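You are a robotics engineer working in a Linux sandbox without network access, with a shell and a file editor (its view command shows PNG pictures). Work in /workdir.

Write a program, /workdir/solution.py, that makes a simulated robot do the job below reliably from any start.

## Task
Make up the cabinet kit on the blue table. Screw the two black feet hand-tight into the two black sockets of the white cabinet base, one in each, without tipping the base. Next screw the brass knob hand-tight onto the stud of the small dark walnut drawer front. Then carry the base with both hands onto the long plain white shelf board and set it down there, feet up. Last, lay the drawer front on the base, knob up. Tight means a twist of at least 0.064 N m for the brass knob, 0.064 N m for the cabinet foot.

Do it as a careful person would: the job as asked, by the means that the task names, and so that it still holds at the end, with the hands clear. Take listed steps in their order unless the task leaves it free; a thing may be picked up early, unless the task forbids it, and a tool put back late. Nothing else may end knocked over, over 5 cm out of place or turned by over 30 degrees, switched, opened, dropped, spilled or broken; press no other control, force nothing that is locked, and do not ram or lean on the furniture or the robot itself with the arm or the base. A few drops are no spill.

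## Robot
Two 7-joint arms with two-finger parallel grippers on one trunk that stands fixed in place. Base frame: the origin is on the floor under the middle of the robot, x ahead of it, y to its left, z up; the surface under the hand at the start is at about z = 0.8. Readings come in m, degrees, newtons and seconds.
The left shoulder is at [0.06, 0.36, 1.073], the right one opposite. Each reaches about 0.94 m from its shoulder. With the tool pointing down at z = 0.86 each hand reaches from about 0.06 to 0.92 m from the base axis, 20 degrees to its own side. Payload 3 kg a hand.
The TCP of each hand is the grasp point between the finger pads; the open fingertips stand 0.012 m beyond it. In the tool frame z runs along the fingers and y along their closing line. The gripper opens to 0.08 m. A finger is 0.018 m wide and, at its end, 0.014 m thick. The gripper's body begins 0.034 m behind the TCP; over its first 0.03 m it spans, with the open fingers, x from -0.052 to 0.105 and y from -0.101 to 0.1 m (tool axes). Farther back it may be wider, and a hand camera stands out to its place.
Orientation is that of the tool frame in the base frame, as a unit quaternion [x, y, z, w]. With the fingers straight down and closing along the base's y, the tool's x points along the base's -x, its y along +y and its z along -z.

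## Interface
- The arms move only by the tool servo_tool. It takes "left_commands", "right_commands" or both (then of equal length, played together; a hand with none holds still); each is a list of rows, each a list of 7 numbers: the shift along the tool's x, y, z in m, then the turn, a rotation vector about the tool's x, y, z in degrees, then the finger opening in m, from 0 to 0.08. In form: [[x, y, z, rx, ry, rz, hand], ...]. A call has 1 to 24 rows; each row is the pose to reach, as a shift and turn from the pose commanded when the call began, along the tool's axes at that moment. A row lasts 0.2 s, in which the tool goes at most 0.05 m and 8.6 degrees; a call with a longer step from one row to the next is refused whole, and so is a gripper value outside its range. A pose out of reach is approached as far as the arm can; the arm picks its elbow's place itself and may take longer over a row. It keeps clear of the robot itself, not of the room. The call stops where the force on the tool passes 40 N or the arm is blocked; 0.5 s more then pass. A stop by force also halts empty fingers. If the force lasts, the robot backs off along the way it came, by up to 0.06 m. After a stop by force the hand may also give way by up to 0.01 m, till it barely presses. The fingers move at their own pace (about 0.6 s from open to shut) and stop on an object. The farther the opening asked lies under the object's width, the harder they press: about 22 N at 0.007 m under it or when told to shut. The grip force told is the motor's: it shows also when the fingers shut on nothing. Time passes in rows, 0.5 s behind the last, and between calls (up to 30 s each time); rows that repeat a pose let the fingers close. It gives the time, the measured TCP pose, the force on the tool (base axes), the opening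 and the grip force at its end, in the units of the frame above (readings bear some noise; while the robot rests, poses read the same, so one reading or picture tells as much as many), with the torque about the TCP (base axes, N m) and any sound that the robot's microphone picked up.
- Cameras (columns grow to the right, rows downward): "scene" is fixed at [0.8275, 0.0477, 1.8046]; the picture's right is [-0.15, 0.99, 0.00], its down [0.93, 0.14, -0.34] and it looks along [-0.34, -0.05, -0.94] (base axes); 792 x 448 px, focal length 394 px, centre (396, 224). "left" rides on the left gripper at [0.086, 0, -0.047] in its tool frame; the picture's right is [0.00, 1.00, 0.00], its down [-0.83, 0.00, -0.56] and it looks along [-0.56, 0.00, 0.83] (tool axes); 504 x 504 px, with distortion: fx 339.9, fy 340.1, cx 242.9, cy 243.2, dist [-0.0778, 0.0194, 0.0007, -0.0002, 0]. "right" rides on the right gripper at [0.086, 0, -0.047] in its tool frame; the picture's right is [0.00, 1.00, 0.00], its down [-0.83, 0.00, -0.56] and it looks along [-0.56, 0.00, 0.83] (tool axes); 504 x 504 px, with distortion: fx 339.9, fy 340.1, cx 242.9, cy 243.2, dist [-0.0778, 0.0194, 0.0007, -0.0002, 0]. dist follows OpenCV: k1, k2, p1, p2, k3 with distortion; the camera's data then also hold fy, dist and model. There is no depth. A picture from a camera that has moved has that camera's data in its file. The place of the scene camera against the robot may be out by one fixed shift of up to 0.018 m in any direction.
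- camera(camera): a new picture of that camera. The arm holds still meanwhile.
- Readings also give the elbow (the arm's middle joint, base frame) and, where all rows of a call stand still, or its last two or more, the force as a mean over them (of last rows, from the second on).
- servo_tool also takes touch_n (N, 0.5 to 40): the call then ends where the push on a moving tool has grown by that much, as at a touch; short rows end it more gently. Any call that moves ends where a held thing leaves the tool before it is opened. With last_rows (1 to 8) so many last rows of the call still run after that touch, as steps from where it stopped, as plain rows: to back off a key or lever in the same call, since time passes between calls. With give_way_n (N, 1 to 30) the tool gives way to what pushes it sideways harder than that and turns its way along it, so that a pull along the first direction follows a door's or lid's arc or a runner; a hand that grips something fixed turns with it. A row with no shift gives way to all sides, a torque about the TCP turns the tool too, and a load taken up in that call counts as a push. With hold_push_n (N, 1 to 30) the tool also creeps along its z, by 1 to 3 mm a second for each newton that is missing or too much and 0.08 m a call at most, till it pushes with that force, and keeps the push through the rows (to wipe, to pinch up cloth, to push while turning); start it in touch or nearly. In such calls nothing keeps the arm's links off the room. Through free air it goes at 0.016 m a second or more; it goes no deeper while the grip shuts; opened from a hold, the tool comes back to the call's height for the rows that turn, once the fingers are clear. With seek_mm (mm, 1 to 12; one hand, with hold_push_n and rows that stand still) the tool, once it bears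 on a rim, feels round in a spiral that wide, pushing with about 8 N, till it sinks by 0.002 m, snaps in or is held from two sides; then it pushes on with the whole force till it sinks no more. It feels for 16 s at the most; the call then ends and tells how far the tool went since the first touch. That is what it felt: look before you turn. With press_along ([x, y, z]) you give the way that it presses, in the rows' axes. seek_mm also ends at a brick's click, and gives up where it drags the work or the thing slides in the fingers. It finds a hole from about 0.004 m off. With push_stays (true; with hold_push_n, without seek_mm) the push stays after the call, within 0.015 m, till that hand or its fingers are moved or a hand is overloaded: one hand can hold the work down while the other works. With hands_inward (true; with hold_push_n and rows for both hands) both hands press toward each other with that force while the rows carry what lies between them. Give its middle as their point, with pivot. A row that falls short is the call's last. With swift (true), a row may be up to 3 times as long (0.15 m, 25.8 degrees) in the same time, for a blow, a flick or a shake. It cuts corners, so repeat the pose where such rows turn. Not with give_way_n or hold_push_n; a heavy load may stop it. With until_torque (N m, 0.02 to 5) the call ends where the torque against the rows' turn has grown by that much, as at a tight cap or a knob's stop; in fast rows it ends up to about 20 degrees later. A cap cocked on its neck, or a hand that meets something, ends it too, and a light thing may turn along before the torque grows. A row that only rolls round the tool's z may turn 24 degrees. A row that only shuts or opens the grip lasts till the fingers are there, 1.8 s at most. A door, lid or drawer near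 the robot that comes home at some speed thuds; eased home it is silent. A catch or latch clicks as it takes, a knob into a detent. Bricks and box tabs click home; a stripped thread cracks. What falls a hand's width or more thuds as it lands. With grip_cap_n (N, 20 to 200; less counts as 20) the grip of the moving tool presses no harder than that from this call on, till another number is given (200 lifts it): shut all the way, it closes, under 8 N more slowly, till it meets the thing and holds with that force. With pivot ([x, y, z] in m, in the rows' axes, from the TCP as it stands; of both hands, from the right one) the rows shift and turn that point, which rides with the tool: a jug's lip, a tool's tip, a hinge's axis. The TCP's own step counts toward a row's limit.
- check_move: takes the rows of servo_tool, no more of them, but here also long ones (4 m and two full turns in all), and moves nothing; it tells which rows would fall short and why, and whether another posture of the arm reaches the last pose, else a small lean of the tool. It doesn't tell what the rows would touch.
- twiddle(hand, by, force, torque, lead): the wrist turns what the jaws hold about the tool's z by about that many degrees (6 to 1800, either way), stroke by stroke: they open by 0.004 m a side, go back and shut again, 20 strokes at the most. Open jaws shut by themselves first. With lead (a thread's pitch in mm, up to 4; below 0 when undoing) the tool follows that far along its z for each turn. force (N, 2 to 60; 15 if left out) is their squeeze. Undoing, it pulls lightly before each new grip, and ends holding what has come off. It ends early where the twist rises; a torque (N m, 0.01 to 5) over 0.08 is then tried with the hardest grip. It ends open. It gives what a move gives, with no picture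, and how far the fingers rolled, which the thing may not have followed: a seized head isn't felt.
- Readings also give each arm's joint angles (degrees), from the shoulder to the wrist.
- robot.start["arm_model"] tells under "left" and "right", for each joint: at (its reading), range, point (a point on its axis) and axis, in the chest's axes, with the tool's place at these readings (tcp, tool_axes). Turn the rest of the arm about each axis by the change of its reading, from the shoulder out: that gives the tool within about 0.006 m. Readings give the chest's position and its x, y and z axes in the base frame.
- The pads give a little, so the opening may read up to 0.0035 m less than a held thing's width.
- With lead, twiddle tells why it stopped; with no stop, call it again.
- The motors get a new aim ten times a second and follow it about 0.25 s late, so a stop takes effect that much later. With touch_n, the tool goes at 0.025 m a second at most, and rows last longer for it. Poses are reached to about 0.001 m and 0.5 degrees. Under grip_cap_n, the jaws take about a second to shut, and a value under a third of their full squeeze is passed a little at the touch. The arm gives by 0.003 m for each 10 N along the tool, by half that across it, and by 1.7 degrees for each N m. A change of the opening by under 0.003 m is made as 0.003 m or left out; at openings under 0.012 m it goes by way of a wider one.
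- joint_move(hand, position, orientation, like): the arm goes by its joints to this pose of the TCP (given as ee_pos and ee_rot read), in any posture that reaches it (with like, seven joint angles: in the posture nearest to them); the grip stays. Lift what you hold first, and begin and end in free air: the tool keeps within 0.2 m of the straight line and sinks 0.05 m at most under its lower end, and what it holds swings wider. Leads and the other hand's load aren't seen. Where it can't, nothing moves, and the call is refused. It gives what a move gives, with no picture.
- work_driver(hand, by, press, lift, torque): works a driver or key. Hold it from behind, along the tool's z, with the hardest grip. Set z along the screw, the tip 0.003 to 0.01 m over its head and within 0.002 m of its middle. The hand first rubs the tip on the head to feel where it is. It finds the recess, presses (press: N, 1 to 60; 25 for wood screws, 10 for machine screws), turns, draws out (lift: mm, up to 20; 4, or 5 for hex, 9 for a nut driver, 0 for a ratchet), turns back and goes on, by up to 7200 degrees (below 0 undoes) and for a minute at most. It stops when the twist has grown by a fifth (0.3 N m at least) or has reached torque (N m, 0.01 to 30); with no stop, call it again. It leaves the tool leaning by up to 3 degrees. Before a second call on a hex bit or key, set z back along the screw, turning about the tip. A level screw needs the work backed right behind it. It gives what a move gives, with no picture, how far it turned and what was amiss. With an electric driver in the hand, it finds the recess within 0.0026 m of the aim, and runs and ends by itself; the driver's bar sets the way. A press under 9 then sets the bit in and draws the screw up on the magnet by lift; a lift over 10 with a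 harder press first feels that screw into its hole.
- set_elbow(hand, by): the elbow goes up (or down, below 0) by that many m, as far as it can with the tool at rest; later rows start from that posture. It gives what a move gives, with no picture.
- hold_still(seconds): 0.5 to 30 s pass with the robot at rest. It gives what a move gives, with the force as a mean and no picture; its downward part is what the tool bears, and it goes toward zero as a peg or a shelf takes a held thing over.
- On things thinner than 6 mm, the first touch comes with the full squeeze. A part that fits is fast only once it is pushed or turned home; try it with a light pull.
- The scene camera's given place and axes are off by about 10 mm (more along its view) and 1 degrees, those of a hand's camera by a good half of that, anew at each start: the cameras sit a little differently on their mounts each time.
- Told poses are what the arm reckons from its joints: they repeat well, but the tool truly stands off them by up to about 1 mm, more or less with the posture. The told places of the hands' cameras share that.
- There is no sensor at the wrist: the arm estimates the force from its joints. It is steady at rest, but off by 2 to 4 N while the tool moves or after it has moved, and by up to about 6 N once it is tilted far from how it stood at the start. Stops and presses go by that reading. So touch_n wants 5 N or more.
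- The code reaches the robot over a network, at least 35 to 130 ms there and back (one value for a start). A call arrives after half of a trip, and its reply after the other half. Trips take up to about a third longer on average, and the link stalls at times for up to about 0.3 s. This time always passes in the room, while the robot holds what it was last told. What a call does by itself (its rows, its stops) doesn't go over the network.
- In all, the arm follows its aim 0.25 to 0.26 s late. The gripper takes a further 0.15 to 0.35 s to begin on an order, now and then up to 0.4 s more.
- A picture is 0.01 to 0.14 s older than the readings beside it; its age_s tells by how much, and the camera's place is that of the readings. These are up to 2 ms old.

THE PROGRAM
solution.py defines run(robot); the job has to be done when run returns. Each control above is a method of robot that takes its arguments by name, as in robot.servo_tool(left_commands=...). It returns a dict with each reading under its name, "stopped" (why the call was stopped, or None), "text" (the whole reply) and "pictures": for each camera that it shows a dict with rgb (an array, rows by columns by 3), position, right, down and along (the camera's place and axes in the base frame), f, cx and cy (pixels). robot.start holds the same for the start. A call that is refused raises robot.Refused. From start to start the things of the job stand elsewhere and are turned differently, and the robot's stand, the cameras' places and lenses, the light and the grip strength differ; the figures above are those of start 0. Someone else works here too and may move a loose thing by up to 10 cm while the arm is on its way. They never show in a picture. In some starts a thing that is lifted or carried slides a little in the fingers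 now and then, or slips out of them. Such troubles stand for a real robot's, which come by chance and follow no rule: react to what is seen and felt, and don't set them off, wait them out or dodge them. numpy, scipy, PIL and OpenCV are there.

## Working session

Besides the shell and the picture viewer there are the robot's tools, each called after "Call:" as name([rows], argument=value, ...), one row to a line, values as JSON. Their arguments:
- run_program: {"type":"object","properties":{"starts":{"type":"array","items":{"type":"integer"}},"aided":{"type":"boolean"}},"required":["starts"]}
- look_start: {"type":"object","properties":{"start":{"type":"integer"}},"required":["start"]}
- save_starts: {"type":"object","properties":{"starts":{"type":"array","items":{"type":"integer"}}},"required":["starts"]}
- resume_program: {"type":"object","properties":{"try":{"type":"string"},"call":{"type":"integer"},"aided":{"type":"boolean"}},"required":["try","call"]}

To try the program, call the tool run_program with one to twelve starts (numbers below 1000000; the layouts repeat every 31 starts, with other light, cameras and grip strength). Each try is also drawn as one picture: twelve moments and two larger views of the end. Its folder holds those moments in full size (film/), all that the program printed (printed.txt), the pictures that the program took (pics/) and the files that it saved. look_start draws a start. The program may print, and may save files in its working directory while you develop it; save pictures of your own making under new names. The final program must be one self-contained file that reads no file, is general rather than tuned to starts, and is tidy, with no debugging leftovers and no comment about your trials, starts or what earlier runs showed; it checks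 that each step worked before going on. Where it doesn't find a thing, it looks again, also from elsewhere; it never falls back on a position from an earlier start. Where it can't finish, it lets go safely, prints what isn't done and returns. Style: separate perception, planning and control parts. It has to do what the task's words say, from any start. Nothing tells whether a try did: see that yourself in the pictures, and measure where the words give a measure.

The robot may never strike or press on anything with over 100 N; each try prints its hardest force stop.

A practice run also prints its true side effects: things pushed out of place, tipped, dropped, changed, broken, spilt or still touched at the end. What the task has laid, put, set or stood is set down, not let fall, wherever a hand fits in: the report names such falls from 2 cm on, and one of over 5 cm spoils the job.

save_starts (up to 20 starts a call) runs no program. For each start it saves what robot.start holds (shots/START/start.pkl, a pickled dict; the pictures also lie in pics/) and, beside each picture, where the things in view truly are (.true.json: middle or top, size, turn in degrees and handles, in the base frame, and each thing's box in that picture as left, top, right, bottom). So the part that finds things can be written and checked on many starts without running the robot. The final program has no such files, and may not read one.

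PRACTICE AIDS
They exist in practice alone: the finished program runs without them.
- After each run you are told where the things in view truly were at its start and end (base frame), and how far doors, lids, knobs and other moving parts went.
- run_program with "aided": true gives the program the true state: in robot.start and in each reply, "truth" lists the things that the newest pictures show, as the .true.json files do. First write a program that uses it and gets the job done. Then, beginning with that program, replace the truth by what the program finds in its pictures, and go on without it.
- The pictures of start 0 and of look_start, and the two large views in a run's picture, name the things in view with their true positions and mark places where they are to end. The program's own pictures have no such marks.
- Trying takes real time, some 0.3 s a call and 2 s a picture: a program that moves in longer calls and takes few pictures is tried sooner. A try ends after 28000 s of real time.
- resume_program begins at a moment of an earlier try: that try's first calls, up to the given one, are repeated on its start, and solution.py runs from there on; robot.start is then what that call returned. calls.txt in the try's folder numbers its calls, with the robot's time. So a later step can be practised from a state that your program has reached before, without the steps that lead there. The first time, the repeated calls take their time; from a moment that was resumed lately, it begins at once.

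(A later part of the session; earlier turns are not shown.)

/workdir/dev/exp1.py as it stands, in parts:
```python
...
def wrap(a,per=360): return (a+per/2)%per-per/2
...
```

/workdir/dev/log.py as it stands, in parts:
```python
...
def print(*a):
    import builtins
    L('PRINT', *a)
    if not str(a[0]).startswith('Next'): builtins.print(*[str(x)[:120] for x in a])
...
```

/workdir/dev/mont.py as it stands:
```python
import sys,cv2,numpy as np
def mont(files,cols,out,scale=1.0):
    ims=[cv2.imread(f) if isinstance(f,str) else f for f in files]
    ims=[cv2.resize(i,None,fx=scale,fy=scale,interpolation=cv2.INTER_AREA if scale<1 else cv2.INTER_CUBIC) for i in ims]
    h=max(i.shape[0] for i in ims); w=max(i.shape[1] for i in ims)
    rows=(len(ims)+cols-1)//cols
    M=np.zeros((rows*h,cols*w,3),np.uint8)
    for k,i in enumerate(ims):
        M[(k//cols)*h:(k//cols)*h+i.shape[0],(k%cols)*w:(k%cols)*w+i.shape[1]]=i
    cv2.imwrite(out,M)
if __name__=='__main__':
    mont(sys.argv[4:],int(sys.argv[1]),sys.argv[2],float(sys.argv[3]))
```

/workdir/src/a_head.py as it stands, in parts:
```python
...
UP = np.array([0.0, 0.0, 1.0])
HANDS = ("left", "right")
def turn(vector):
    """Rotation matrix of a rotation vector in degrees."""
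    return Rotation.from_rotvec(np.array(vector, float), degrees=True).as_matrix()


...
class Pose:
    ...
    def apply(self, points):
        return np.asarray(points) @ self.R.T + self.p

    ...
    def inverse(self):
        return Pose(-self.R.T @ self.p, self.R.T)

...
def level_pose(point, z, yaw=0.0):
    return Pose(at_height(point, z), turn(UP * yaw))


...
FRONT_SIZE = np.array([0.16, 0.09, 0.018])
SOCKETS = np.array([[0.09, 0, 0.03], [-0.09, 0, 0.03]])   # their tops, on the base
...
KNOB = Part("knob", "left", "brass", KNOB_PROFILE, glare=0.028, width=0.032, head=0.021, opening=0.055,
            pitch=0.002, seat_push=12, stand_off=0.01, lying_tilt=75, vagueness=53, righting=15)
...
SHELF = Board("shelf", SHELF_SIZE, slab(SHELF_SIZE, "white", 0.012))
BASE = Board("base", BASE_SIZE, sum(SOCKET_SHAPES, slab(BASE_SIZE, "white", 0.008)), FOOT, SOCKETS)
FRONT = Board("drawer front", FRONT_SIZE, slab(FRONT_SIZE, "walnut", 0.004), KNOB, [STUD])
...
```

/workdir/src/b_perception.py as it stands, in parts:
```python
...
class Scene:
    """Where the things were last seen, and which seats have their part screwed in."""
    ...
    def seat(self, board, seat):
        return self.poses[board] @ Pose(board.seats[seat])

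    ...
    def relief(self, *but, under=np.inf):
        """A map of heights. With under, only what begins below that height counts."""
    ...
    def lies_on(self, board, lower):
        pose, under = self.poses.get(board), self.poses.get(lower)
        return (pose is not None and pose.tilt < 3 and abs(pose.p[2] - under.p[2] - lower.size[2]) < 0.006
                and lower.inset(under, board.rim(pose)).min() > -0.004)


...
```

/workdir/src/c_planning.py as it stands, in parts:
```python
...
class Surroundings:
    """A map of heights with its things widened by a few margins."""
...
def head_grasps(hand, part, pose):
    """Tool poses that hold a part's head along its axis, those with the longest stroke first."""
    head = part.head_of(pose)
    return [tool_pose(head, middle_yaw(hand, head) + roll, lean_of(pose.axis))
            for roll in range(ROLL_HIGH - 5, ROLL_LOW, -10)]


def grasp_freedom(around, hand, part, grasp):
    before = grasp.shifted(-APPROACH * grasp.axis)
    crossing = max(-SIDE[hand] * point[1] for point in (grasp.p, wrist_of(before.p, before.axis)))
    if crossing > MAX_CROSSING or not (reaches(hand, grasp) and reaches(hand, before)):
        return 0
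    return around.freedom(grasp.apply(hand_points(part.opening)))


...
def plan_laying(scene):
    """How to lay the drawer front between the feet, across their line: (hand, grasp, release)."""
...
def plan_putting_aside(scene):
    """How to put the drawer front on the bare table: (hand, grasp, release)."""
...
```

```bash
cd /workdir && cat src/e_job.py
```

```text
# =============================================================================
# The job
# =============================================================================

MAX_ROUNDS, MAX_SETBACKS_IN_A_ROW, MAX_STAGES = 40, 10, 40
MISREADINGS = (ArithmeticError, LookupError, ValueError, cv2.error)     # from pictures that make no sense
STAGE = 4               # poses of a route between two looks at the load
HOVER = 0.013           # of a part over its seat, while both are looked at
CARRYING_SQUEEZE = 24
LANDING_SQUEEZE = 11    # lets the fingers slide on the base once the shelf bears it
SEARCH = [(0, 0), (2, 0), (-2, 0), (0, 2), (0, -2), (2, 2), (-2, -2), (2, -2), (-2, 2), (4, 0), (-4, 0)]


@dataclass
class Load:
    """What a hand holds by a part's head: the part itself, or the drawer front by its knob."""
    hand: str
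    part: Part
    shape: list
    home: Pose          # where the scene has it
    grasp: Pose         # where the tool took it
    held: Pose = None   # in the tool frame
    hanging: bool = False

    @property
    def is_front(self):
        return self.shape is not self.part.shape

    def has_slid(self, earlier):
        """Whether it takes up other room in the hand than it did earlier."""
        now, then = (pose.apply(vertices_of(self.shape)) for pose in (self.held, earlier))
        return max(np.abs(end(now, axis=0) - end(then, axis=0)).max() for end in (np.min, np.max)) > 0.004


def required(plan, purpose):
    if plan is None:
        raise Setback(f"there is no way to {purpose}")
    return plan


class Job:
    def __init__(self, robot):
        self.arms, self.scene = Arms(robot), Scene()
        self.load = None
        self.doubtful = []      # the (board, seat) pairs whose part may have worked loose
        self.tried = []         # the grasps that have come to nothing on a fallen part

    def steps_left(self):
        """What is still to do, in the task's order, as (words, action) pairs."""
        scene, steps = self.scene, []
        for board in (BASE, FRONT):
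            words = f"a {board.part.name} of the {board.name}"
            steps += [(f"screw in {words}", partial(self.fit_part, board))] * len(scene.free_seats(board))
            steps += [(f"tighten {words}", partial(self.retighten, *doubt))
                      for doubt in self.doubtful if doubt[0] is board and scene.poses[board].tilt < 1]
        if not scene.lies_on(BASE, SHELF):
            steps.append(("carry the base onto the shelf", self.carry_base))
        if not scene.lies_on(FRONT, BASE):
            steps.append(("lay the drawer front on the base", partial(self.move_front, plan_laying)))
        return steps

    # --- Looking -------------------------------------------------------------

    def survey(self, thorough):
        """Find the whole kit with both hand cameras; look from more sides if a thing is missing."""
        arms, views = self.arms, []
        for tour in [SURVEY + SECOND_SURVEY] if thorough else [SURVEY, SECOND_SURVEY]:
            arms.opening = {hand: OPEN if arms.cameras[hand].placed else PADS_IN_VIEW for hand in HANDS}
            arms.unwind(tour[0])
            for station in tour:
                arms.travel(station)
                views += [arms.look(hand) for hand in HANDS]
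            missing = read_scene(views, self.scene)
            if not missing:
                return
        raise Setback("not found: " + ", ".join(thing.name for thing in missing))

    def follow_board(self, board, guesses):
        """Measure anew the board whose part is in the hand; returns its clockwise turn."""
        load, before = self.load, self.scene.poses[board]
        view = self.arms.look(load.hand)
        view = view.without([(load.shape, view.tool @ load.held)])
        self.scene.poses[board] = find_again([view], board.name, self.scene.shape(board), guesses)
        return wrap(before.yaw - self.scene.poses[board].yaw)

    # --- Handling with one hand ----------------------------------------------

    def take(self, hand, part, shape, pose, grasp):
        """Grip a thing by a part's head, after a close look at it."""
        arms = self.arms
        arms.opening[hand] = part.opening
        arms.travel({**PARKED, hand: grasp.shifted(-APPROACH * grasp.axis)})
        view = arms.look(hand)
        seen = (find_fallen(view, self.scene, part, pose) if shape is part.shape and pose.tilt > 1
                else find_again([view], part.name, shape, [pose], UPRIGHT if shape is part.shape else LEVEL))
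        grasp = seen @ pose.inverse() @ grasp
        arms.approach({hand: grasp})
        self.load = Load(hand, part, shape, pose, grasp)
        self.close_fingers(grasp, seen)

    def take_fitted(self, board, seat):
        part, pose = board.part, self.scene.seat(board, seat)
        self.take(part.hand, part, part.shape, pose, head_grasps(part.hand, part, pose)[0])

    def close_fingers(self, grasp, pose):
        arms, load = self.arms, self.load
        arms.grip(load.hand, 0)
        if not arms.holds(load.hand, load.part):
            raise Setback(f"the fingers missed the {load.part.name}")
        load.held = Pose(arms.tool(load.hand).p, grasp.R).inverse() @ pose

    def lift(self):
        """Lift a loose part just clear, and see that it has come along."""
        arms, load = self.arms, self.load
        load.hanging = True
        arms.move(load.hand, arms.tool(load.hand).shifted(UP * CARRY_GAP), step=0.006)
        self.measure_held()

    def measure_held(self):
        """Look how the load sits in the fingers; returns the view."""
        load = self.load
        view = self.arms.look(load.hand)
        load.held = (find_hanging(view, load.shape, load.held) if load.is_front
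                     else find_held(view, load.part, load.held))
        if load.held.tilt < 160:
            raise Setback(f"the {load.part.name} is askew in the fingers")
        return view

    def route_to(self, goal, facing=0.0):
        load = self.load
        points = load_of(load.shape, load.held.shifted(UP * FRONT_SAG * load.is_front), load.part.width)
        return plan_route(self.scene.relief(load.home), load.hand, self.arms.tool(load.hand), goal,
                          points, facing)

    def carry(self, route):
        self.load.hanging = True
        self.arms.move(self.load.hand, *route, step=0.02)

    def bring(self, goal, facing=0.0):
        """Carry the load till the tool is over the goal, with a look at it after every stage.

        If it slides in the fingers, goal and route are made to allow for that; returns the goal.
        """
        load = self.load
        planned, route = load.held, self.route_to(goal, facing)
        for _ in range(MAX_STAGES):
            self.carry(route[:STAGE])
            self.measure_held()
            route = route[STAGE:]
            if load.has_slid(planned):
                goal = goal.shifted(-goal.R @ (load.held @ planned.inverse()).p)
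                planned, route = load.held, self.route_to(goal, facing)
            if not route:
                return goal
        raise Setback(f"the {load.part.name} keeps sliding in the fingers")

    def set_down(self, goal):
        if self.arms.touch_down(self.load.hand, goal.p[2]) > 0.011:
            raise Setback("something is in the way of setting it down")
        self.release()

    def release(self):
        load, self.load = self.load, None
        if not self.arms.is_shut(load.hand):
            self.arms.grip(load.hand, load.part.opening)
        tool = self.arms.tool(load.hand)
        self.arms.move(load.hand, tool.shifted(-APPROACH * tool.axis), step=0.02)

    def let_go(self):
        """Put what still hangs in a hand back where it was, and open the hand."""
        load = self.load
        if load and load.hanging:
            with suppress(Setback):
                self.arms.grip(load.hand, 0)
        if load and load.hanging and not self.arms.is_shut(load.hand):
            with suppress(Setback):
                self.carry(self.route_to(load.grasp))
            with suppress(Setback):
                self.arms.touch_down(load.hand, load.grasp.p[2])
        if load:
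            with suppress(Setback):
                self.release()

    # --- Screwing ------------------------------------------------------------

    def fit_part(self, board):
        """Screw one loose part home, or first put the board or the part within the hand's reach."""
        scene, part = self.scene, board.part
        for seat, pose, on_seat in plan_pairings(scene, board):
            if pose.tilt < 1 and not on_seat and not is_workable(scene, board):
                return self.arrange(board)
            if grasp := plan_grasp(scene, part, pose):
                self.take(part.hand, part, part.shape, pose, grasp)
                return self.screw_home(board, seat, on_seat)
            if plan := plan_standing_up(scene, part, pose, self.tried):
                return self.stand_up(pose, *plan)
        self.tried.clear()
        raise Setback(f"there is no way to take the {part.name}")

    def screw_home(self, board, seat, on_seat):
        if not (on_seat and self.is_attached(board, seat)):
            self.mate(board, seat)
            self.wind(board, seat, THREAD_TURN - 70, 5)
            self.wind(board, seat, 64, board.part.seat_push)
        self.tighten(board, seat)
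        self.scene.fitted[board].append(seat)
        self.release()

    def stand_up(self, pose, hand, part, grasp, release):
        self.tried.append(grasp)
        self.take(hand, part, part.shape, pose, grasp)
        self.carry(self.route_to(release))
        self.set_down(release)
        self.tried.clear()

    def sight_seat(self, board, seat, yaw):
        """Hold the part upright beside its seat and measure both in one picture; returns the seat."""
        arms, load, part = self.arms, self.load, board.part
        beside = self.scene.seat(board, seat).p + part.stand_off * direction(yaw) + UP * HOVER
        self.lift()
        self.bring(upright(load.held, beside, yaw))
        for _ in range(4):
            arms.move(load.hand, upright(load.held, beside, yaw), step=0.01)
            assumed = load.held
            view = self.measure_held()
            if np.linalg.norm(load.held.p - assumed.p) < 0.003:
                return find_seat(view.without([(part.shape, view.tool @ load.held)]), self.scene, board, seat)
        raise Setback(f"the {part.name} keeps sliding in the fingers")

    def mate(self, board, seat):
        """Set the held part on its seat so that the thread takes it; it then stands a thread higher."""
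        arms, load, part = self.arms, self.load, board.part
        yaw = middle_yaw(load.hand, self.scene.seat(board, seat).p) + ROLL_HIGH - 5
        for offset in SEARCH:
            target = self.sight_seat(board, seat, yaw) + turn(UP * yaw)[:, :2] @ offset / 1000
            goal = upright(load.held, target, yaw)
            arms.move(load.hand, goal.shifted(UP * HOVER), step=0.01)
            height = arms.touch_down(load.hand, goal.p[2])
            load.hanging = False
            if abs(height - part.travel) < 0.0012 or self.is_attached(board, seat):
                load.held = goal.inverse() @ Pose(part.head_of(goal @ load.held) - UP * part.head)
                return
        raise Setback(f"the thread does not take the {part.name}")

    def is_attached(self, board, seat):
        """Whether the seat comes along when the part that stands on it is nudged sideways."""
        load, pose = self.load, self.scene.poses[board]
        nudge = 0.012 * direction(heading(SHOULDERS[load.hand] - pose.p))
        tool = self.arms.tool(load.hand).shifted(nudge)
        self.arms.move(load.hand, tool, step=0.003)
        self.follow_board(board, [pose, pose.shifted(nudge)])
        return apart(self.scene.seat(board, seat).p, tool.apply(load.held.p)) < 0.0045

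    def wind(self, board, seat, angle, push):
        """Turn the held part clockwise, with a new grip whenever the wrist is at its end."""
        arms, load = self.arms, self.load
        while angle > 0:
            tool = arms.tool(load.hand)
            if roll_of(load.hand, tool) - ROLL_LOW < min(angle, 30):
                pose = level_pose(tool.apply(load.held.p), self.scene.seat(board, seat).p[2] + 0.001)
                grasp = head_grasps(load.hand, load.part, pose)[0]
                arms.grip(load.hand, load.part.opening)
                arms.move(load.hand, tool.shifted(UP * 0.007), grasp.shifted(UP * 0.004), grasp)
                self.close_fingers(grasp, pose)
            stroke = min(angle, roll_of(load.hand, arms.tool(load.hand)) - ROLL_LOW)
            arms.screw(load.hand, load.held, stroke, push)
            angle -= stroke

    def tighten(self, board, seat):
        """Turn on in small steps till the twist takes the board along, or the arm feels it."""
        self.follow_board(board, turned_with(self.scene, board, seat, -28, 21))
        for angle in [7] * 8 + [14] * 40:
            self.wind(board, seat, angle, board.part.seat_push)
            turned = self.follow_board(board, turned_with(self.scene, board, seat, 0, angle))
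            twist = self.arms.twist(self.load.hand)
            if turned > 2.5 or twist > 0.55:
                sign = f"the {board.name} turns along" if turned > 2.5 else f"the arm feels {twist:.1f} N m"
                print(f"The {board.part.name} is tight: {sign}.")
                return
        if not self.is_attached(board, seat):
            raise Setback(f"the {board.part.name} does not get tight")

    def retighten(self, board, seat):
        self.take_fitted(board, seat)
        self.doubtful.remove((board, seat))
        self.tighten(board, seat)
        self.release()

    # --- Moving the boards ---------------------------------------------------

    def arrange(self, board):
        """Slide a board over the table to where it can be worked on."""
        scene, options = self.scene, []
        cost, shift = plan_drag(scene, board)
        press = plan_press(scene, board, shift)
        if press and shift.any():
            options.append((cost, partial(self.drag, board, *press, shift)))
        for seat in scene.fitted[BASE] if board is BASE else []:
            cost, poses = plan_swing(scene, seat)
            options.append((cost, partial(self.swing, seat, poses)))
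        required(cheapest(options), f"slide the {board.name} within reach")()

    def drag(self, board, hand, press, shift):
        arms = self.arms
        arms.opening[hand] = 0.0
        arms.travel({**PARKED, hand: press.shifted(UP * APPROACH)})
        find_again([arms.look(hand)], board.name, self.scene.shape(board), [self.scene.poses[board]])
        arms.approach({hand: press.shifted(UP * 0.01)})
        if arms.touch_down(hand, press.p[2]) > 0.005:
            raise Setback(f"something lies on the {board.name}")
        arms.drag(hand, shift)

    def swing(self, seat, poses):
        self.take_fitted(BASE, seat)
        hold = self.scene.poses[BASE].inverse() @ self.load.grasp
        self.doubtful.append((BASE, seat))
        self.arms.follow({FOOT.hand: [pose @ hold for pose in poses]}, 0.01)
        self.scene.poses[BASE] = poses[-1]
        self.tighten(BASE, seat)
        self.doubtful.remove((BASE, seat))
        self.release()

    def carry_base(self):
        """Clamp two opposite corners of the base between the hands and carry it onto the shelf."""
        arms, scene = self.arms, self.scene
        if scene.poses[FRONT].p[2] > TABLE_Z + 0.004:
            return self.move_front(plan_putting_aside)
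        if not is_workable(scene, BASE):
            return self.arrange(BASE)
        diagonal, place = plan_carry(scene)
        arms.opening = {hand: OPEN for hand in HANDS}
        arms.travel(corner_grips(scene.poses[BASE].shifted(UP * 0.115), diagonal))
        views = [arms.look(hand) for hand in HANDS]
        base = scene.poses[BASE] = find_again(views, BASE.name, scene.shape(BASE), [scene.poses[BASE]])
        arms.approach(corner_grips(base.shifted(UP * 0.1), diagonal))
        arms.approach(corner_grips(base, diagonal))
        grips = [corner_grips(pose, diagonal, 0) for pose in plan_flight(scene, place)]
        arms.follow({hand: [tool] for hand, tool in corner_grips(base, diagonal, 0.003).items()}, 0.003)
        try:
            for before, after in zip(grips[:1] + grips, grips):
                squeeze = LANDING_SQUEEZE if after is grips[-1] else CARRYING_SQUEEZE
                arms.bear(before, after, 8 if after is grips[0] or after is grips[-1] else 4, squeeze)
                if abs(arms.span() - CORNER_SPAN) > 0.009:
                    self.doubtful = [(BASE, seat) for seat in scene.fitted[BASE]]
                    raise Setback("the base is not between the hands")
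        finally:
            self.spread_hands()

    def spread_hands(self):
        way = (CORNER_SPAN - self.arms.span()) / 2 + 0.02
        tools = {hand: self.arms.tool(hand) for hand in HANDS}
        self.arms.follow({hand: [tool.shifted(way * tool.R[:, 0])] for hand, tool in tools.items()}, 0.004)

    def move_front(self, planner):
        scene = self.scene
        hand, grasp, release = required(planner(scene), "move the drawer front")
        self.take(hand, KNOB, scene.shape(FRONT), scene.poses[FRONT], grasp)
        self.set_down(self.bring(release, facing=scene.poses[BASE].yaw + 90))


def run(robot):
    """Look at the table, do the next step that is due, and so on till none is left."""
    job, setbacks_in_a_row = Job(robot), 0
    for _ in range(MAX_ROUNDS):
        try:
            job.survey(thorough=setbacks_in_a_row > 1)
            if not job.steps_left():
                break
            words, action = job.steps_left()[0]
            print(f"Next: {words}.")
            action()
            setbacks_in_a_row = 0
        except (Setback, *MISREADINGS) as setback:
            print(f"Setback: {setback}")
            setbacks_in_a_row += 1
            job.let_go()
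            if setbacks_in_a_row == MAX_SETBACKS_IN_A_ROW:
                break
    with suppress(Setback):
        job.arms.travel(PARKED)
    left = [words for words, _ in job.steps_left()]
    print("Not done: " + "; ".join(left) + "." if left else "The job is done.")
```

```bash
cd /workdir && cat src/a_head.py src/d_control.py
```

```text
"""Make up the cabinet kit: feet into the base, knob onto the drawer front,
base onto the shelf with both hands, drawer front onto the base.

The file has five parts: geometry and the kit's shapes, perception, planning,
control, and the job. Lengths are in m, angles in degrees, forces in N.
"""
from contextlib import suppress
from copy import copy
from dataclasses import dataclass, field, replace
from functools import cache, partial
from itertools import product

import cv2
import numpy as np
from scipy import ndimage
from scipy.spatial import ConvexHull
from scipy.spatial.transform import Rotation


class Setback(Exception):
    """A step went wrong, or a thing is not where it was: let go, look again and go on."""


# =============================================================================
# Geometry and the kit's shapes
# =============================================================================

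UP = np.array([0.0, 0.0, 1.0])
HANDS = ("left", "right")


def turn(vector):
    """Rotation matrix of a rotation vector in degrees."""
    return Rotation.from_rotvec(np.array(vector, float), degrees=True).as_matrix()


def turn_vector(matrix):
    return Rotation.from_matrix(matrix).as_rotvec(degrees=True)


def wrap(angle, period=360.0):
    return (angle + period / 2) % period - period / 2


def heading(vector):
    return float(np.degrees(np.arctan2(vector[1], vector[0])))


def direction(angle):
    return turn(UP * angle)[:, 0]


def at_height(point, z):
    return np.array([point[0], point[1], z])


def apart(a, b):
    """Distance of points as seen from above."""
    return np.linalg.norm(np.asarray(a)[..., :2] - np.asarray(b)[..., :2], axis=-1)


def lean_of(axis):
    """The level rotation vector that takes the vertical to this axis."""
    hinge = np.cross(UP, axis)
    size = np.linalg.norm(hinge)
    angle = np.degrees(np.arctan2(size, axis[2]))
    return hinge / size * angle if size > 1e-9 else np.array([angle, 0.0, 0.0])


@dataclass(eq=False)
class Pose:
    p: np.ndarray
    R: np.ndarray = field(default_factory=lambda: np.eye(3))

    def apply(self, points):
        return np.asarray(points) @ self.R.T + self.p

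    def __matmul__(self, other):
        return Pose(self.apply(other.p), self.R @ other.R)

    def inverse(self):
        return Pose(-self.R.T @ self.p, self.R.T)

    def shifted(self, by):
        return Pose(self.p + by, self.R)

    def at(self, z):
        return Pose(at_height(self.p, z), self.R)

    def turned(self, vector, about):
        """This pose, turned about a point."""
        rotation = turn(vector)
        return Pose(about + rotation @ (self.p - about), rotation @ self.R)

    @property
    def axis(self):
        return self.R[:, 2]

    @property
    def yaw(self):
        return heading(self.R[:, 0])

    @property
    def tilt(self):
        return float(np.linalg.norm(lean_of(self.axis)))

    @property
    def on_end(self):
        """Upright or upside down."""
        return abs(self.axis[2]) > 0.9998


ORIGIN = Pose(np.zeros(3))


def level_pose(point, z, yaw=0.0):
    return Pose(at_height(point, z), turn(UP * yaw))


class Piece:
    """A convex solid of one colour, with sample points along its edges in a range of heights."""

    def __init__(self, vertices, colour, spacing, lowest=-1.0, highest=1.0):
        self.vertices, self.colour = np.array(vertices, float), colour
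        hull = ConvexHull(self.vertices)
        self.planes = np.unique(hull.equations.round(7), axis=0)
        samples = []
        for face, neighbours in enumerate(hull.neighbors):
            for other in neighbours[neighbours > face]:
                first, second = hull.equations[[face, other], :3]
                a, b = self.vertices[np.intersect1d(hull.simplices[face], hull.simplices[other])]
                if first @ second > 0.9999 or not lowest < min(a[2], b[2]) < highest:
                    continue
                length = np.linalg.norm(b - a)
                count = max(1, round(length / spacing))
                samples += [(a + (b - a) * (k + 0.5) / count, (b - a) / length, first, second)
                            for k in range(count)]
        self.points, self.tangents, self.face_a, self.face_b = np.reshape(samples, (-1, 4, 3)).swapaxes(0, 1)

    def crossed_by(self, eye, rays, until):
        """Which of the lines eye + t * ray, with 0 < t < until, pass through the solid."""
        slope = rays @ self.planes[:, :3].T
        slope[slope == 0] = 1e-12
        t = -(self.planes[:, :3] @ eye + self.planes[:, 3] + 1e-4) / slope
        enters = np.where(slope < 0, t, 0).max(axis=1)
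        leaves = np.where(slope > 0, t, until).min(axis=1)
        return enters < np.minimum(leaves, until)


def slab(size, colour, spacing):
    """A board. Only its top edges are used: the lower ones lie in its own shadow."""
    rounded = size - [0.0008, 0.0008, 0.0004]
    corners = np.array(list(product((-0.5, 0.5), (-0.5, 0.5), (0, 1)))) * rounded
    return [Piece(corners, colour, spacing, lowest=size[2] / 2)]


def lathe(profile, colour, spacing, origin, highest=1.0):
    """A round part, from (radius, height) pairs, bottom first."""
    circle = np.array([direction(angle) for angle in range(0, 360, 10)])
    rings = [circle * radius + UP * z + origin for radius, z in profile]
    return [Piece(np.vstack([low, high]), colour, spacing, highest=highest)
            for low, high in zip(rings, rings[1:]) if high[0, 2] > low[0, 2]]


def vertices_of(shape):
    return np.vstack([piece.vertices for piece in shape])


def pad_shape(opening):
    """The black finger pads, in the tool frame."""
    boxes = [((-0.0086, 0.0079), (-0.0003, 0.0079)), ((0.0077, 0.008), (0.0005, 0.0095))]
    return [Piece(list(product(x, side * (opening / 2 + np.array(y)), (-0.0054, 0.0106))),
                  "black", 0.001) for side in (-1, 1) for x, y in boxes]


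TABLE_Z = 0.8
SHELF_SIZE = np.array([0.55, 0.30, 0.016])
BASE_SIZE = np.array([0.30, 0.20, 0.018])
FRONT_SIZE = np.array([0.16, 0.09, 0.018])
SOCKETS = np.array([[0.09, 0, 0.03], [-0.09, 0, 0.03]])   # their tops, on the base
STUD = UP * FRONT_SIZE[2]                                 # its root, on the drawer front
STUD_LENGTH = 0.007
THREAD_TURN = 540.0                                       # from where a thread takes to its seat

SOCKET_PROFILE = [(0.0246, -0.012), (0.0246, 0)]
FOOT_PROFILE = [(0.0145, 0), (0.0145, 0.0652), (0.0273, 0.0652), (0.0273, 0.0785)]
KNOB_PROFILE = [(0.0108, 0), (0.0078, 0.003), (0.0078, 0.011), (0.0156, 0.0178), (0.0157, 0.0248),
                (0.0089, 0.0297)]

SOCKET_SHAPES = [lathe(SOCKET_PROFILE, "black", 0.003, socket) for socket in SOCKETS]


@dataclass(eq=False)
class Part:
    """A kind of screw-on part. Its frame has the origin under it and z along its axis."""
    name: str
    hand: str
    colour: str
    profile: list
    glare: float        # in the hand, its outline above this height mirrors the room
    width: float        # of the head, by which it is held
    head: float         # height of the head's middle
    opening: float      # of the fingers round the head
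    pitch: float        # of the thread
    seat_push: float    # keeps the board from turning until the twist is well over hand-tight
    stand_off: float    # held this far beyond its seat, it leaves the seat in the camera's view
    lying_tilt: float   # of its axis when it lies on its side
    vagueness: float    # of that tilt, as pictures show it
    righting: float     # it rights itself when let go with this tilt

    def __post_init__(self):
        self.shape = self.shape_at(np.zeros(3))
        self.shape_in_hand = self.shape_at(np.zeros(3), self.glare)

    def shape_at(self, origin, highest=1.0):
        return lathe(self.profile, self.colour, self.width / 15, origin, highest)

    def head_of(self, pose):
        return pose.apply(UP * self.head)

    @property
    def travel(self):
        return self.pitch * THREAD_TURN / 360


FOOT = Part("foot", "right", "black", FOOT_PROFILE, glare=np.inf, width=0.056, head=0.072, opening=0.08,
            pitch=0.003, seat_push=5, stand_off=0.038, lying_tilt=79, vagueness=5, righting=0)
KNOB = Part("knob", "left", "brass", KNOB_PROFILE, glare=0.028, width=0.032, head=0.021, opening=0.055,
            pitch=0.002, seat_push=12, stand_off=0.01, lying_tilt=75, vagueness=53, righting=15)


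@dataclass(eq=False)
class Board:
    """A kind of board. Its frame has the origin under its middle and x along its length."""
    name: str
    size: np.ndarray
    bare: list
    part: Part = None
    seats: tuple = ()   # where its parts sit when they are screwed home

    def __post_init__(self):
        self.fittings = [self.part.shape_at(seat) for seat in self.seats]

    def rim(self, pose):
        return pose.apply(self.bare[0].points)

    def inset(self, pose, points):
        """How far points lie inside the board's outline, as seen from above."""
        local = (np.asarray(points) - pose.p) @ turn(UP * pose.yaw)
        return np.min(self.size[:2] / 2 - np.abs(local[..., :2]), axis=-1)


SHELF = Board("shelf", SHELF_SIZE, slab(SHELF_SIZE, "white", 0.012))
BASE = Board("base", BASE_SIZE, sum(SOCKET_SHAPES, slab(BASE_SIZE, "white", 0.008)), FOOT, SOCKETS)
FRONT = Board("drawer front", FRONT_SIZE, slab(FRONT_SIZE, "walnut", 0.004), KNOB, [STUD])
BOARDS = (SHELF, BASE, FRONT)


# =============================================================================
# Control
# =============================================================================

class Arms:
    """The robot's controls, spoken to in poses of the base frame."""

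    ROWS, ROW_SHIFT, ROW_TURN = 24, 0.042, 7.4
    SAFE_Z = 0.97       # a tool at this height passes over everything on the table
    HANDS_APART = 0.33  # hands that keep so far apart sideways may move at once
    MAX_ARM_TWIST = 40  # of the upper arm, which winds up bit by bit as the tool moves about
    TOUCH, GUARD, DRAG_PUSH = 6, 10, 10

    def __init__(self, robot):
        self.robot = robot
        self.readings = dict(robot.start)
        self.opening = {hand: OPEN for hand in HANDS}
        self.cameras = {hand: Camera() for hand in HANDS}

    # --- Readings ------------------------------------------------------------

    def tool(self, hand):
        rotation = Rotation.from_quat(self.readings[f"{hand}_ee_rot"]).as_matrix()
        return Pose(np.array(self.readings[f"{hand}_ee_pos"]), rotation)

    def width(self, hand):
        return self.readings[f"{hand}_gripper_width"]

    def twist(self, hand):
        return self.readings[f"{hand}_wrist_torque"][2]

    def roll(self, hand):
        """How far the last joint stands anticlockwise from the middle of its range."""
        middle = np.mean(self.robot.start["arm_model"][hand]["range"][6])
        return SIDE[hand] * (self.readings[f"{hand}_joint angles"][6] - middle)

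    def span(self):
        return np.linalg.norm(self.tool("left").p - self.tool("right").p)

    def is_shut(self, hand):
        return self.width(hand) < 0.01

    def holds(self, hand, part):
        return self.opening[hand] == 0 and abs(self.width(hand) - part.width + 0.002) < 0.005

    def look(self, hand):
        picture = self.robot.camera(camera=hand)["pictures"][hand]
        return View(picture, self.cameras[hand], self.tool(hand), self.width(hand))

    # --- Moves through free air ----------------------------------------------

    def servo(self, rows, **options):
        """Play rows of (shift, turn) in each hand's axes; returns whether a touch ended them."""
        commands = {f"{hand}_commands": [[*map(float, row), self.opening[hand]] for row in own]
                    for hand, own in rows.items()}
        try:
            self.readings.update(self.robot.servo_tool(**commands, **options))
        except self.robot.Refused as refusal:
            raise Setback(f"a move was refused: {refusal}") from refusal
        stopped = self.readings["stopped"]
        if stopped and ("touch_n" not in options or "left the tool" in stopped):
            raise Setback(stopped)
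        return bool(stopped)

    def grip(self, hand, opening):
        self.opening[hand] = float(opening)
        self.servo({hand: np.zeros((1, 6))})

    def path(self, hand, goals, step):
        """Poses a row apart, in straight lines through the goals and within the wrist's range."""
        roll = self.roll(hand)
        states = [state_of(hand, self.tool(hand), roll)]
        for goal in goals:
            roll = states[-1][3] - middle_yaw(hand, states[-1][:3])
            states += [*states_between(states[-1], state_of(hand, goal, np.clip(roll, -25, 25)),
                                       step, self.ROW_TURN)]
        return [pose_of(state) for state in states[1:]]

    def follow(self, goals, step, **options):
        """Take each hand through its goals; returns whether a touch ended that."""
        paths = {hand: self.path(hand, own, step) for hand, own in goals.items()}
        length = max(map(len, paths.values()))
        paths = {hand: path + path[-1:] * (length - len(path)) for hand, path in paths.items()}
        for first in range(0, length, self.ROWS):
            rows = {hand: [difference(self.tool(hand).inverse() @ pose, ORIGIN)
                           for pose in path[first:first + self.ROWS]] for hand, path in paths.items()}
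            if self.servo(rows, **options):
                return True
        return False

    def is_at(self, hand, goal):
        miss = difference(self.tool(hand), goal)
        return np.linalg.norm(miss[:3]) < 0.004 and np.linalg.norm(miss[3:]) < 2.5

    def move_all(self, goals, step=ROW_SHIFT, **options):
        """Like follow, but the hands have to arrive; a near miss is made up for once."""
        for _ in range(2):
            if self.follow(goals, step, **options):
                raise Setback("a hand met something on its way")
            if all(self.is_at(hand, own[-1]) for hand, own in goals.items()):
                return
            if any(apart(self.tool(hand).p, own[-1].p) > 0.03 for hand, own in goals.items()):
                break
            goals = {hand: own[-1:] for hand, own in goals.items()}
        raise Setback("a hand fell short of its goal")

    def move(self, hand, *goals, step=ROW_SHIFT):
        self.move_all({hand: goals}, step)

    def travel(self, goals):
        """Take both empty hands to their goals by way of the free air above the table.

        Where their ways come close, the hand that makes room goes first. The other one goes even
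        if the first is held up, since it may be what is in the way.
        """
        routes, offsets = {}, {}
        for hand, goal in goals.items():
            ends = [pose.at(max(pose.p[2], self.SAFE_Z)) for pose in (self.tool(hand), goal)]
            routes[hand] = [*ends, goal]
            offsets[hand] = [SIDE[hand] * pose.p[1] for pose in ends]
        if sum(map(min, offsets.values())) > self.HANDS_APART:
            self.move_all(routes)
        else:
            first, second = sorted(routes, key=lambda hand: offsets[hand][0] - offsets[hand][1])
            try:
                self.move(first, *routes[first])
            finally:
                self.move(second, *routes[second])

    def unwind(self, goals):
        """Travel to goals high over the table, and give arms that are twisted their first posture back."""
        with suppress(Setback):
            self.travel(goals)
        for hand, goal in goals.items():
            angles = f"{hand}_joint angles"
            twisted = abs(self.readings[angles][2]) > self.MAX_ARM_TWIST or not self.is_at(hand, goal)
            if twisted and self.tool(hand).p[2] > self.SAFE_Z - 0.02:
                with suppress(self.robot.Refused):
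                    self.readings.update(self.robot.joint_move(
                        hand=hand, position=goal.p.tolist(), like=self.robot.start[angles],
                        orientation=Rotation.from_matrix(goal.R).as_quat().tolist()))

    # --- Moves in touch ------------------------------------------------------

    def approach(self, goals):
        """Go slowly to goals that lie close to things, and stop at any touch."""
        self.move_all({hand: [goal] for hand, goal in goals.items()}, 0.005, touch_n=self.GUARD)

    def touch_down(self, hand, z):
        """Sink till something is met, which should be at tool height z; returns how much higher."""
        if not self.follow({hand: [self.tool(hand).at(z - 0.008)]}, 0.002, touch_n=self.TOUCH):
            raise Setback(f"the {hand} hand met nothing under it")
        return self.tool(hand).p[2] - z

    def screw(self, hand, held, angle, push):
        """Turn a held part clockwise about its own axis, pressing along it."""
        calls = int(angle / (self.ROWS * self.ROW_TURN)) + 1
        count = max(int(angle / calls / self.ROW_TURN) + 1, 3)
        rows = [difference(ORIGIN.turned(-held.axis * step, held.p), ORIGIN)
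                for step in np.linspace(0, angle / calls, count + 1)[1:]]
        for _ in range(calls):
            self.servo({hand: rows}, hold_push_n=push, press_along=(-held.axis).tolist())

    def drag(self, hand, shift):
        """Press down on what the fingertips touch and slide it over the table."""
        press = dict(hold_push_n=self.DRAG_PUSH, press_along=(-UP @ self.tool(hand).R).tolist())
        self.servo({hand: np.zeros((3, 6))}, **press)
        self.follow({hand: [self.tool(hand).shifted(shift)]}, 0.008, **press)

    def bear(self, before, after, count, squeeze):
        """Press the hands toward each other while they go as one from some poses to others."""
        places = {hand: self.tool(hand).p for hand in HANDS}
        middle = np.mean(list(places.values()), axis=0)
        shift = np.mean([tool.p for tool in after.values()], axis=0) - middle
        shares, rows = np.linspace(0, 1, count + 1)[1:, None], {}
        for hand, tool in before.items():
            spin = difference(after[hand], tool)[3:]
            shift[2] = after[hand].p[2] - Pose(places[hand]).turned(spin, middle).p[2]
            rows[hand] = shares * np.hstack([shift @ tool.R, spin @ tool.R])
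        pivot = (middle - places["right"]) @ before["right"].R
        self.servo(rows, hold_push_n=squeeze, hands_inward=True, pivot=pivot.tolist())
```

```bash
cd /workdir && grep -n "^class \|^def " src/b_perception.py && sed -n "$(grep -n '^class Scene' src/b_perception.py | cut -d: -f1),+105p" src/b_perception.py
```

```text
25:def map_index(points):
31:def fill(image, points, value):
37:def fill_map(image, points, value):
41:def grown(image, radius):
46:def opened(image, size):
50:def sample(image, pixels):
54:class Camera:
77:class View:
166:def outline(view, shape, pose):
186:def edge_offsets(view, colour, points, normals, span):
202:def edge_equations(views, shape, pose, span):
221:def difference(pose, origin):
225:def stepped(pose, step):
229:def fit(views, shape, guess, play, spans=COARSE, mount_play=()):
256:def place_camera(view, opening):
273:def aim_cameras(views):
284:def best_fit(views, shape, guesses, play):
288:def find_again(views, name, shape, guesses, play=LEVEL):
297:class Scene:
353:def colour_map(views, colour, z):
364:def table_top(views):
372:def match_board(views, shape, z):
392:def find_board(views, scene, board):
418:def resting_poses(part, tilt, z):
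425:def overlap(silhouette, region, clear):
429:def likeness(views, part, pose):
442:def part_blobs(view, scene, part, waist):
463:def guess_part(view, part, tilt, blob, centres, z):
472:def gap_under(scene, part, pose):
478:def part_candidates(views, scene, part, waists, tilts):
491:def find_part(views, scene, part):
505:def find_parts(views, scene, part, count):
513:def settled(scene, part, pose):
526:def find_clutter(views, scene):
536:def find_joint(views, scene):
547:def read_scene(views, scene):
569:def find_stud(view, front):
584:def turned_with(scene, board, seat, least, most):
590:def find_seat(view, scene, board, seat):
598:def find_fallen(view, scene, part, pose):
606:def find_held(view, part, assumed):
618:def find_hanging(view, shape, assumed):
class Scene:
    """Where the things were last seen, and which seats have their part screwed in."""
    poses: dict = field(default_factory=dict)
    fitted: dict = field(default_factory=lambda: {board: [] for board in BOARDS})
    loose: dict = field(default_factory=lambda: {FOOT: [], KNOB: []})
    clutter: np.ndarray = field(default_factory=lambda: np.zeros(MAP_XY.shape[:2], np.uint8))
    from_joint: np.ndarray = field(default_factory=lambda: np.ones(MAP_XY.shape[:2]))
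    past_clutter: list = field(default_factory=list)    # as mapped whenever the whole kit was found

    def is_foreign(self, point):
        """Whether something other than the kit has been at this place all along."""
        return bool(self.past_clutter) and all(clutter[map_index(point)] for clutter in self.past_clutter)

    def shape(self, board):
        return sum((board.fittings[seat] for seat in self.fitted[board]), board.bare)

    def free_seats(self, board):
        return [seat for seat in range(len(board.seats)) if seat not in self.fitted[board]]

    def seat(self, board, seat):
        return self.poses[board] @ Pose(board.seats[seat])

    def things(self, *but):
        """The (shape, pose) pairs of the kit, but for those with the poses given."""
        things = [(self.shape(board), pose) for board, pose in self.poses.items()]
        things += [(part.shape, pose) for part, poses in self.loose.items() for pose in poses]
        return [(shape, pose) for shape, pose in things if pose not in but]

    def fittings(self):
        """The (shape, pose) pairs of the sockets and of what is screwed on."""
        return [(self.shape(board)[1:], pose) for board, pose in self.poses.items()]

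    def relief(self, *but, under=np.inf):
        """A map of heights. With under, only what begins below that height counts."""
        heights = (TABLE_Z + CLUTTER_HEIGHT * self.clutter).astype(np.float32)
        solids = [pose.apply(piece.vertices) for shape, pose in self.things(*but) for piece in shape]
        for solid in sorted(solids, key=lambda points: points[:, 2].max()):
            if solid[:, 2].min() < under:
                fill_map(heights, solid, float(solid[:, 2].max()))
        return heights

    def support(self, points, boards=BOARDS):
        """The height of the table, or of the board that lies there."""
        heights = np.full(np.shape(points)[:-1], TABLE_Z)
        for board in boards:
            pose = self.poses[board]
            over = board.inset(pose, points) > 0
            heights = np.maximum(heights, over * (pose.p[2] + board.size[2]))
        return heights

    def lies_on(self, board, lower):
        pose, under = self.poses.get(board), self.poses.get(lower)
        return (pose is not None and pose.tilt < 3 and abs(pose.p[2] - under.p[2] - lower.size[2]) < 0.006
                and lower.inset(under, board.rim(pose)).min() > -0.004)


def colour_map(views, colour, z):
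    """For each cell at height z: in how many views it has that colour, and in how many it is seen."""
    points = np.dstack([MAP_XY, np.full(MAP_XY.shape[:2], z)])
    votes = seen = 0
    for view in views:
        pixels = view.project(points)
        votes = votes + sample(view.masks[colour] * view.clear, pixels)
        seen = seen + sample(view.clear, pixels)
    return votes, seen


def table_top(views):
    """The cells within the outline of the blue table."""
    top = opened(colour_map(views, "table", TABLE_Z)[0] > 0.5, 9)
    if top.any():
        fill(top, np.argwhere(top)[:, ::-1], 1)
    return grown(top, 0.03 / CELL) > 0


def match_board(views, shape, z):
    """Yield the level poses at which a shape's plan matches the maps of its colours, the best first."""
    on_table, yaws = table_top(views), np.arange(0, 360, 4)
    half = int(apart(vertices_of(shape), ORIGIN.p).max() / CELL) + 6
    merits = np.zeros((len(yaws), *on_table.shape), np.float32)
    for piece in shape:
        votes, seen = colour_map(views, piece.colour, z + piece.vertices[:, 2].max())
        evidence = np.where(on_table, (2 * votes - seen) / np.maximum(seen, 1), -1)
        for yaw, merit in zip(yaws, merits):
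            inside = np.zeros((2 * half + 1, 2 * half + 1), np.float32)
            fill(inside, (piece.vertices @ turn(UP * yaw).T)[:, 1::-1] / CELL + half, 1)
            around = grown(inside, 4) - inside
            merit += cv2.filter2D(evidence, -1, inside / inside.sum() - 0.5 * around / around.sum())
    for _ in range(3):
        k, *cell = np.unravel_index(merits.argmax(), merits.shape)
        yield level_pose(MAP_XY[tuple(cell)], z, yaws[k])
        alike = np.abs(wrap(yaws - yaws[k], 180)) < 20
        merits[alike[:, None, None] & (apart(MAP_XY, MAP_XY[tuple(cell)]) < 0.04)] = -np.inf


def find_board(views, scene, board):
    """A board on the table or on the boards found before it, level or not; None if it isn't seen.

    Where both ways round look alike, it is taken to lie the way that it last did.
    """
    lower, shape, last = BOARDS[:BOARDS.index(board)], scene.shape(board), scene.poses.get(board)
    landmarks = shape if board is BASE else board.bare
    if board is not FRONT:
        views = [view.without_colour("walnut") for view in views]
    guesses = list(match_board(views, landmarks, TABLE_Z))
    z = float(scene.support(guesses[0].p, lower))
```

```bash
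cd /workdir && cat > dev/t60.py <<'EOF'
from off import *
def mk(base,front,shelf=None):
    sc=Scene()
    sc.poses[SHELF]=shelf or level_pose(base.p,0.8,base.yaw)
    sc.poses[BASE]=base; sc.poses[FRONT]=front
    sc.fitted[BASE]=[0,1]; sc.fitted[FRONT]=[0]
    return sc
cases=[((0.3946,-0.1098,84.4),(0.4596,-0.1138,169.2)),((0.3508,-0.0603,-90),(0.4006,-0.0452,17.4)),((0.401,-0.05,91),(0.471,-0.049,176))]
if __name__=='__main__':
  for b,f in cases:
    sc=mk(level_pose(b,0.816,b[2]),level_pose(f,0.834,f[2]))
    print('local',(sc.poses[BASE].inverse()@sc.poses[FRONT]).p,wrap(f[2]-b[2],180),plan_laying(sc), plan_putting_aside(sc) is not None)
    front=sc.poses[FRONT]; around=Surroundings(sc.relief(front)); knob=sc.seat(FRONT,0)
    for hand in HANDS:
        print(hand,[(int(wrap(g.yaw-b[2],180)),grasp_freedom(around,hand,KNOB,g)) for g in head_grasps(hand,KNOB,knob)])
EOF
cd dev && python3 t60.py
```

```text
local [ 0.0024 -0.0651  0.018 ] 84.79999999999998 None True
left [(-34, 0), (-44, 0), (-54, 0), (-64, 0), (-74, 0), (-84, 0), (85, 0), (75, 0), (65, 0), (55, 0), (45, 0), (35, 0), (25, 0), (15, 0), (5, 1), (-4, 3), (-14, 2), (-24, 0), (-34, 0), (-44, 0), (-54, 0), (-64, 0), (-74, 0), (-84, 0), (85, 0), (75, 0), (65, 0), (55, 0), (45, 0)]
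right [(-42, 0), (-52, 0), (-62, 0), (-72, 0), (-82, 0), (87, 0), (77, 0), (67, 0), (57, 0), (47, 0), (37, 0), (27, 0), (17, 1), (7, 3), (-2, 2), (-12, 0), (-22, 0), (-32, 0), (-42, 0), (-52, 0), (-62, 0), (-72, 0), (-82, 0), (87, 0), (77, 0), (67, 0), (57, 0), (47, 0), (37, 0)]
local [-0.0151  0.0498  0.018 ] -72.6 None True
left [(-39, 0), (-49, 0), (-59, 0), (-69, 0), (-79, 0), (-89, 0), (80, 0), (70, 0), (60, 0), (50, 0), (40, 0), (30, 0), (20, 0), (10, 0), (0, 0), (-9, 1), (-19, 0), (-29, 0), (-39, 0), (-49, 0), (-59, 0), (-69, 0), (-79, 0), (-89, 0), (80, 0), (70, 0), (60, 0), (50, 0), (40, 0)]
right [(-37, 0), (-47, 0), (-57, 0), (-67, 0), (-77, 0), (-87, 0), (82, 0), (72, 0), (62, 0), (52, 0), (42, 0), (32, 1), (22, 1), (12, 1), (2, 1), (-7, 0), (-17, 0), (-27, 0), (-37, 0), (-47, 0), (-57, 0), (-67, 0), (-77, 0), (-87, 0), (82, 0), (72, 0), (62, 0), (52, 0), (42, 0)]
local [-0.0002 -0.07    0.018 ] 85.0 None True
left [(-35, 0), (-45, 0), (-55, 0), (-65, 0), (-75, 0), (-85, 1), (84, 1), (74, 0), (64, 0), (54, 0), (44, 0), (34, 0), (24, 0), (14, 0), (4, 2), (-5, 3), (-15, 1), (-25, 0), (-35, 0), (-45, 0), (-55, 0), (-65, 0), (-75, 0), (-85, 1), (84, 1), (74, 0), (64, 0), (54, 0), (44, 0)]
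right [(-43, 0), (-53, 0), (-63, 0), (-73, 0), (-83, 1), (86, 1), (76, 0), (66, 0), (56, 0), (46, 0), (36, 0), (26, 0), (16, 1), (6, 3), (-3, 2), (-13, 0), (-23, 0), (-33, 0), (-43, 0), (-53, 0), (-63, 0), (-73, 0), (-83, 1), (86, 1), (76, 0), (66, 0), (56, 0), (46, 0), (36, 0)]
```

```bash
cd /workdir && cat > dev/t61.py <<'EOF'
from t60 import *
from multiprocessing import Pool
def job(a):
    b,x,y,yaw=a
    base=level_pose(b,0.816,b[2]); front=base@Pose(np.array([x,y,0.018]),turn(UP*yaw))
    loc=(base.apply(SOCKETS)-front.p)@front.R
    d=np.linalg.norm(np.maximum(np.abs(loc[:,:2])-FRONT_SIZE[:2]/2,0),axis=1).min()
    if d<0.0246: return a,'x'
    sc=mk(base,front)
    if sc.lies_on(FRONT,BASE): return a,'='
    if plan_laying(sc): return a,'L'
    if plan_putting_aside(sc): return a,'A'
    return a,'-'
if __name__=='__main__':
  b=(0.40,-0.05,88)
  xs=np.arange(-0.04,0.041,0.01); ys=np.arange(-0.1,0.101,0.01); yaws=(60,75,90,105,120)
  with Pool(4) as P: R=dict(P.map(job,[(b,x,y,w) for x in xs for y in ys for w in yaws]))
  for y in ys: print(f'{y:+.2f}','   '.join(''.join(R[b,x,y,w] for x in xs) for w in yaws))
EOF
cd dev && nproc && time python3 t61.py
```

```text
2
-0.10 LLLLLLLLL   LLLLLLLLL   xLLLLLLLx   LLLLLLLLL   LLLLLLLLL
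-0.09 LLLLLLLLx   LLLLALLxx   xxLLLLLxx   xxLLALLLL   xLLLLLLLL
-0.08 LLALLLxxx   xLLLAxxxx   xxAAALLxx   xxxxALLLx   xxxLLLLLL
-0.07 LLLLLxxxx   xLLLLxxxx   xxAAAALxx   xxxxLALLx   xxxxLLLLL
-0.06 AALLxxxxx   xALALxxxx   xxAAAALxx   xxxxLLLAx   xxxxxLLL-
-0.05 x-Lxxxxxx   x-LALxxxx   xxAAAALxx   xxxxLLA-x   xxxxxxL-x
-0.04 x-Lxxxxxx   xx-LLxxxx   xx-AAL-xx   xxxxLL-xx   xxxxxx--x
-0.03 xx-Lxxxxx   xx-LLxxxx   xx-ALA-xx   xxxxLL-xx   xxxxxL-xx
-0.02 xx--xxxxx   xx--LAxxx   xx=====xx   xxx-LL-xx   xxxxxA-xx
-0.01 xxx==xxxx   xx====xxx   xx=====xx   xxx====xx   xxxx==xxx
-0.00 xxxx=xxxx   xxx===xxx   xx=====xx   xxx===xxx   xxxx=xxxx
+0.01 xxxx==xxx   xxx====xx   xx=====xx   xx====xxx   xxx==xxxx
+0.02 xxxxx--xx   xxxLL--xx   xx=====xx   xx-LL-xxx   xx-Axxxxx
+0.03 xxxxxL-xx   xxxxLL-xx   xx-LLA-xx   xx-LLxxxx   xx-Lxxxxx
+0.04 xxxxxxL-x   xxxxLLAxx   xx-AALAxx   xx-ALxxxx   x--xxxxxx
+0.05 xxxxxxL-x   xxxxLAA-x   xxLAALLxx   x-LALxxxx   x-Lxxxxxx
+0.06 xxxxxLL--   xxxxLAL-x   xxAAAALxx   xAAALxxxx   AALLxxxxx
+0.07 xxxxLLLLL   xxxxLLLLx   xxAAAAAxx   xLLALxxxx   ALLLLxxxx
+0.08 xxxLLLLLL   xxxxLALLx   xxLLAALxx   xLLLLxxxx   LLLLLLxxx
+0.09 xLLLLLLLL   xxLLLLLLL   xxLLLLLxx   LLLLLLLxx   LLLLLLLLx
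+0.10 LLLLLLLLL   LLLLLLLLL   xLLLLLLLx   LLLLLLLLL   LLLLLLLLL
real	0m25.053s
user	0m48.091s
sys	0m0.159s
```

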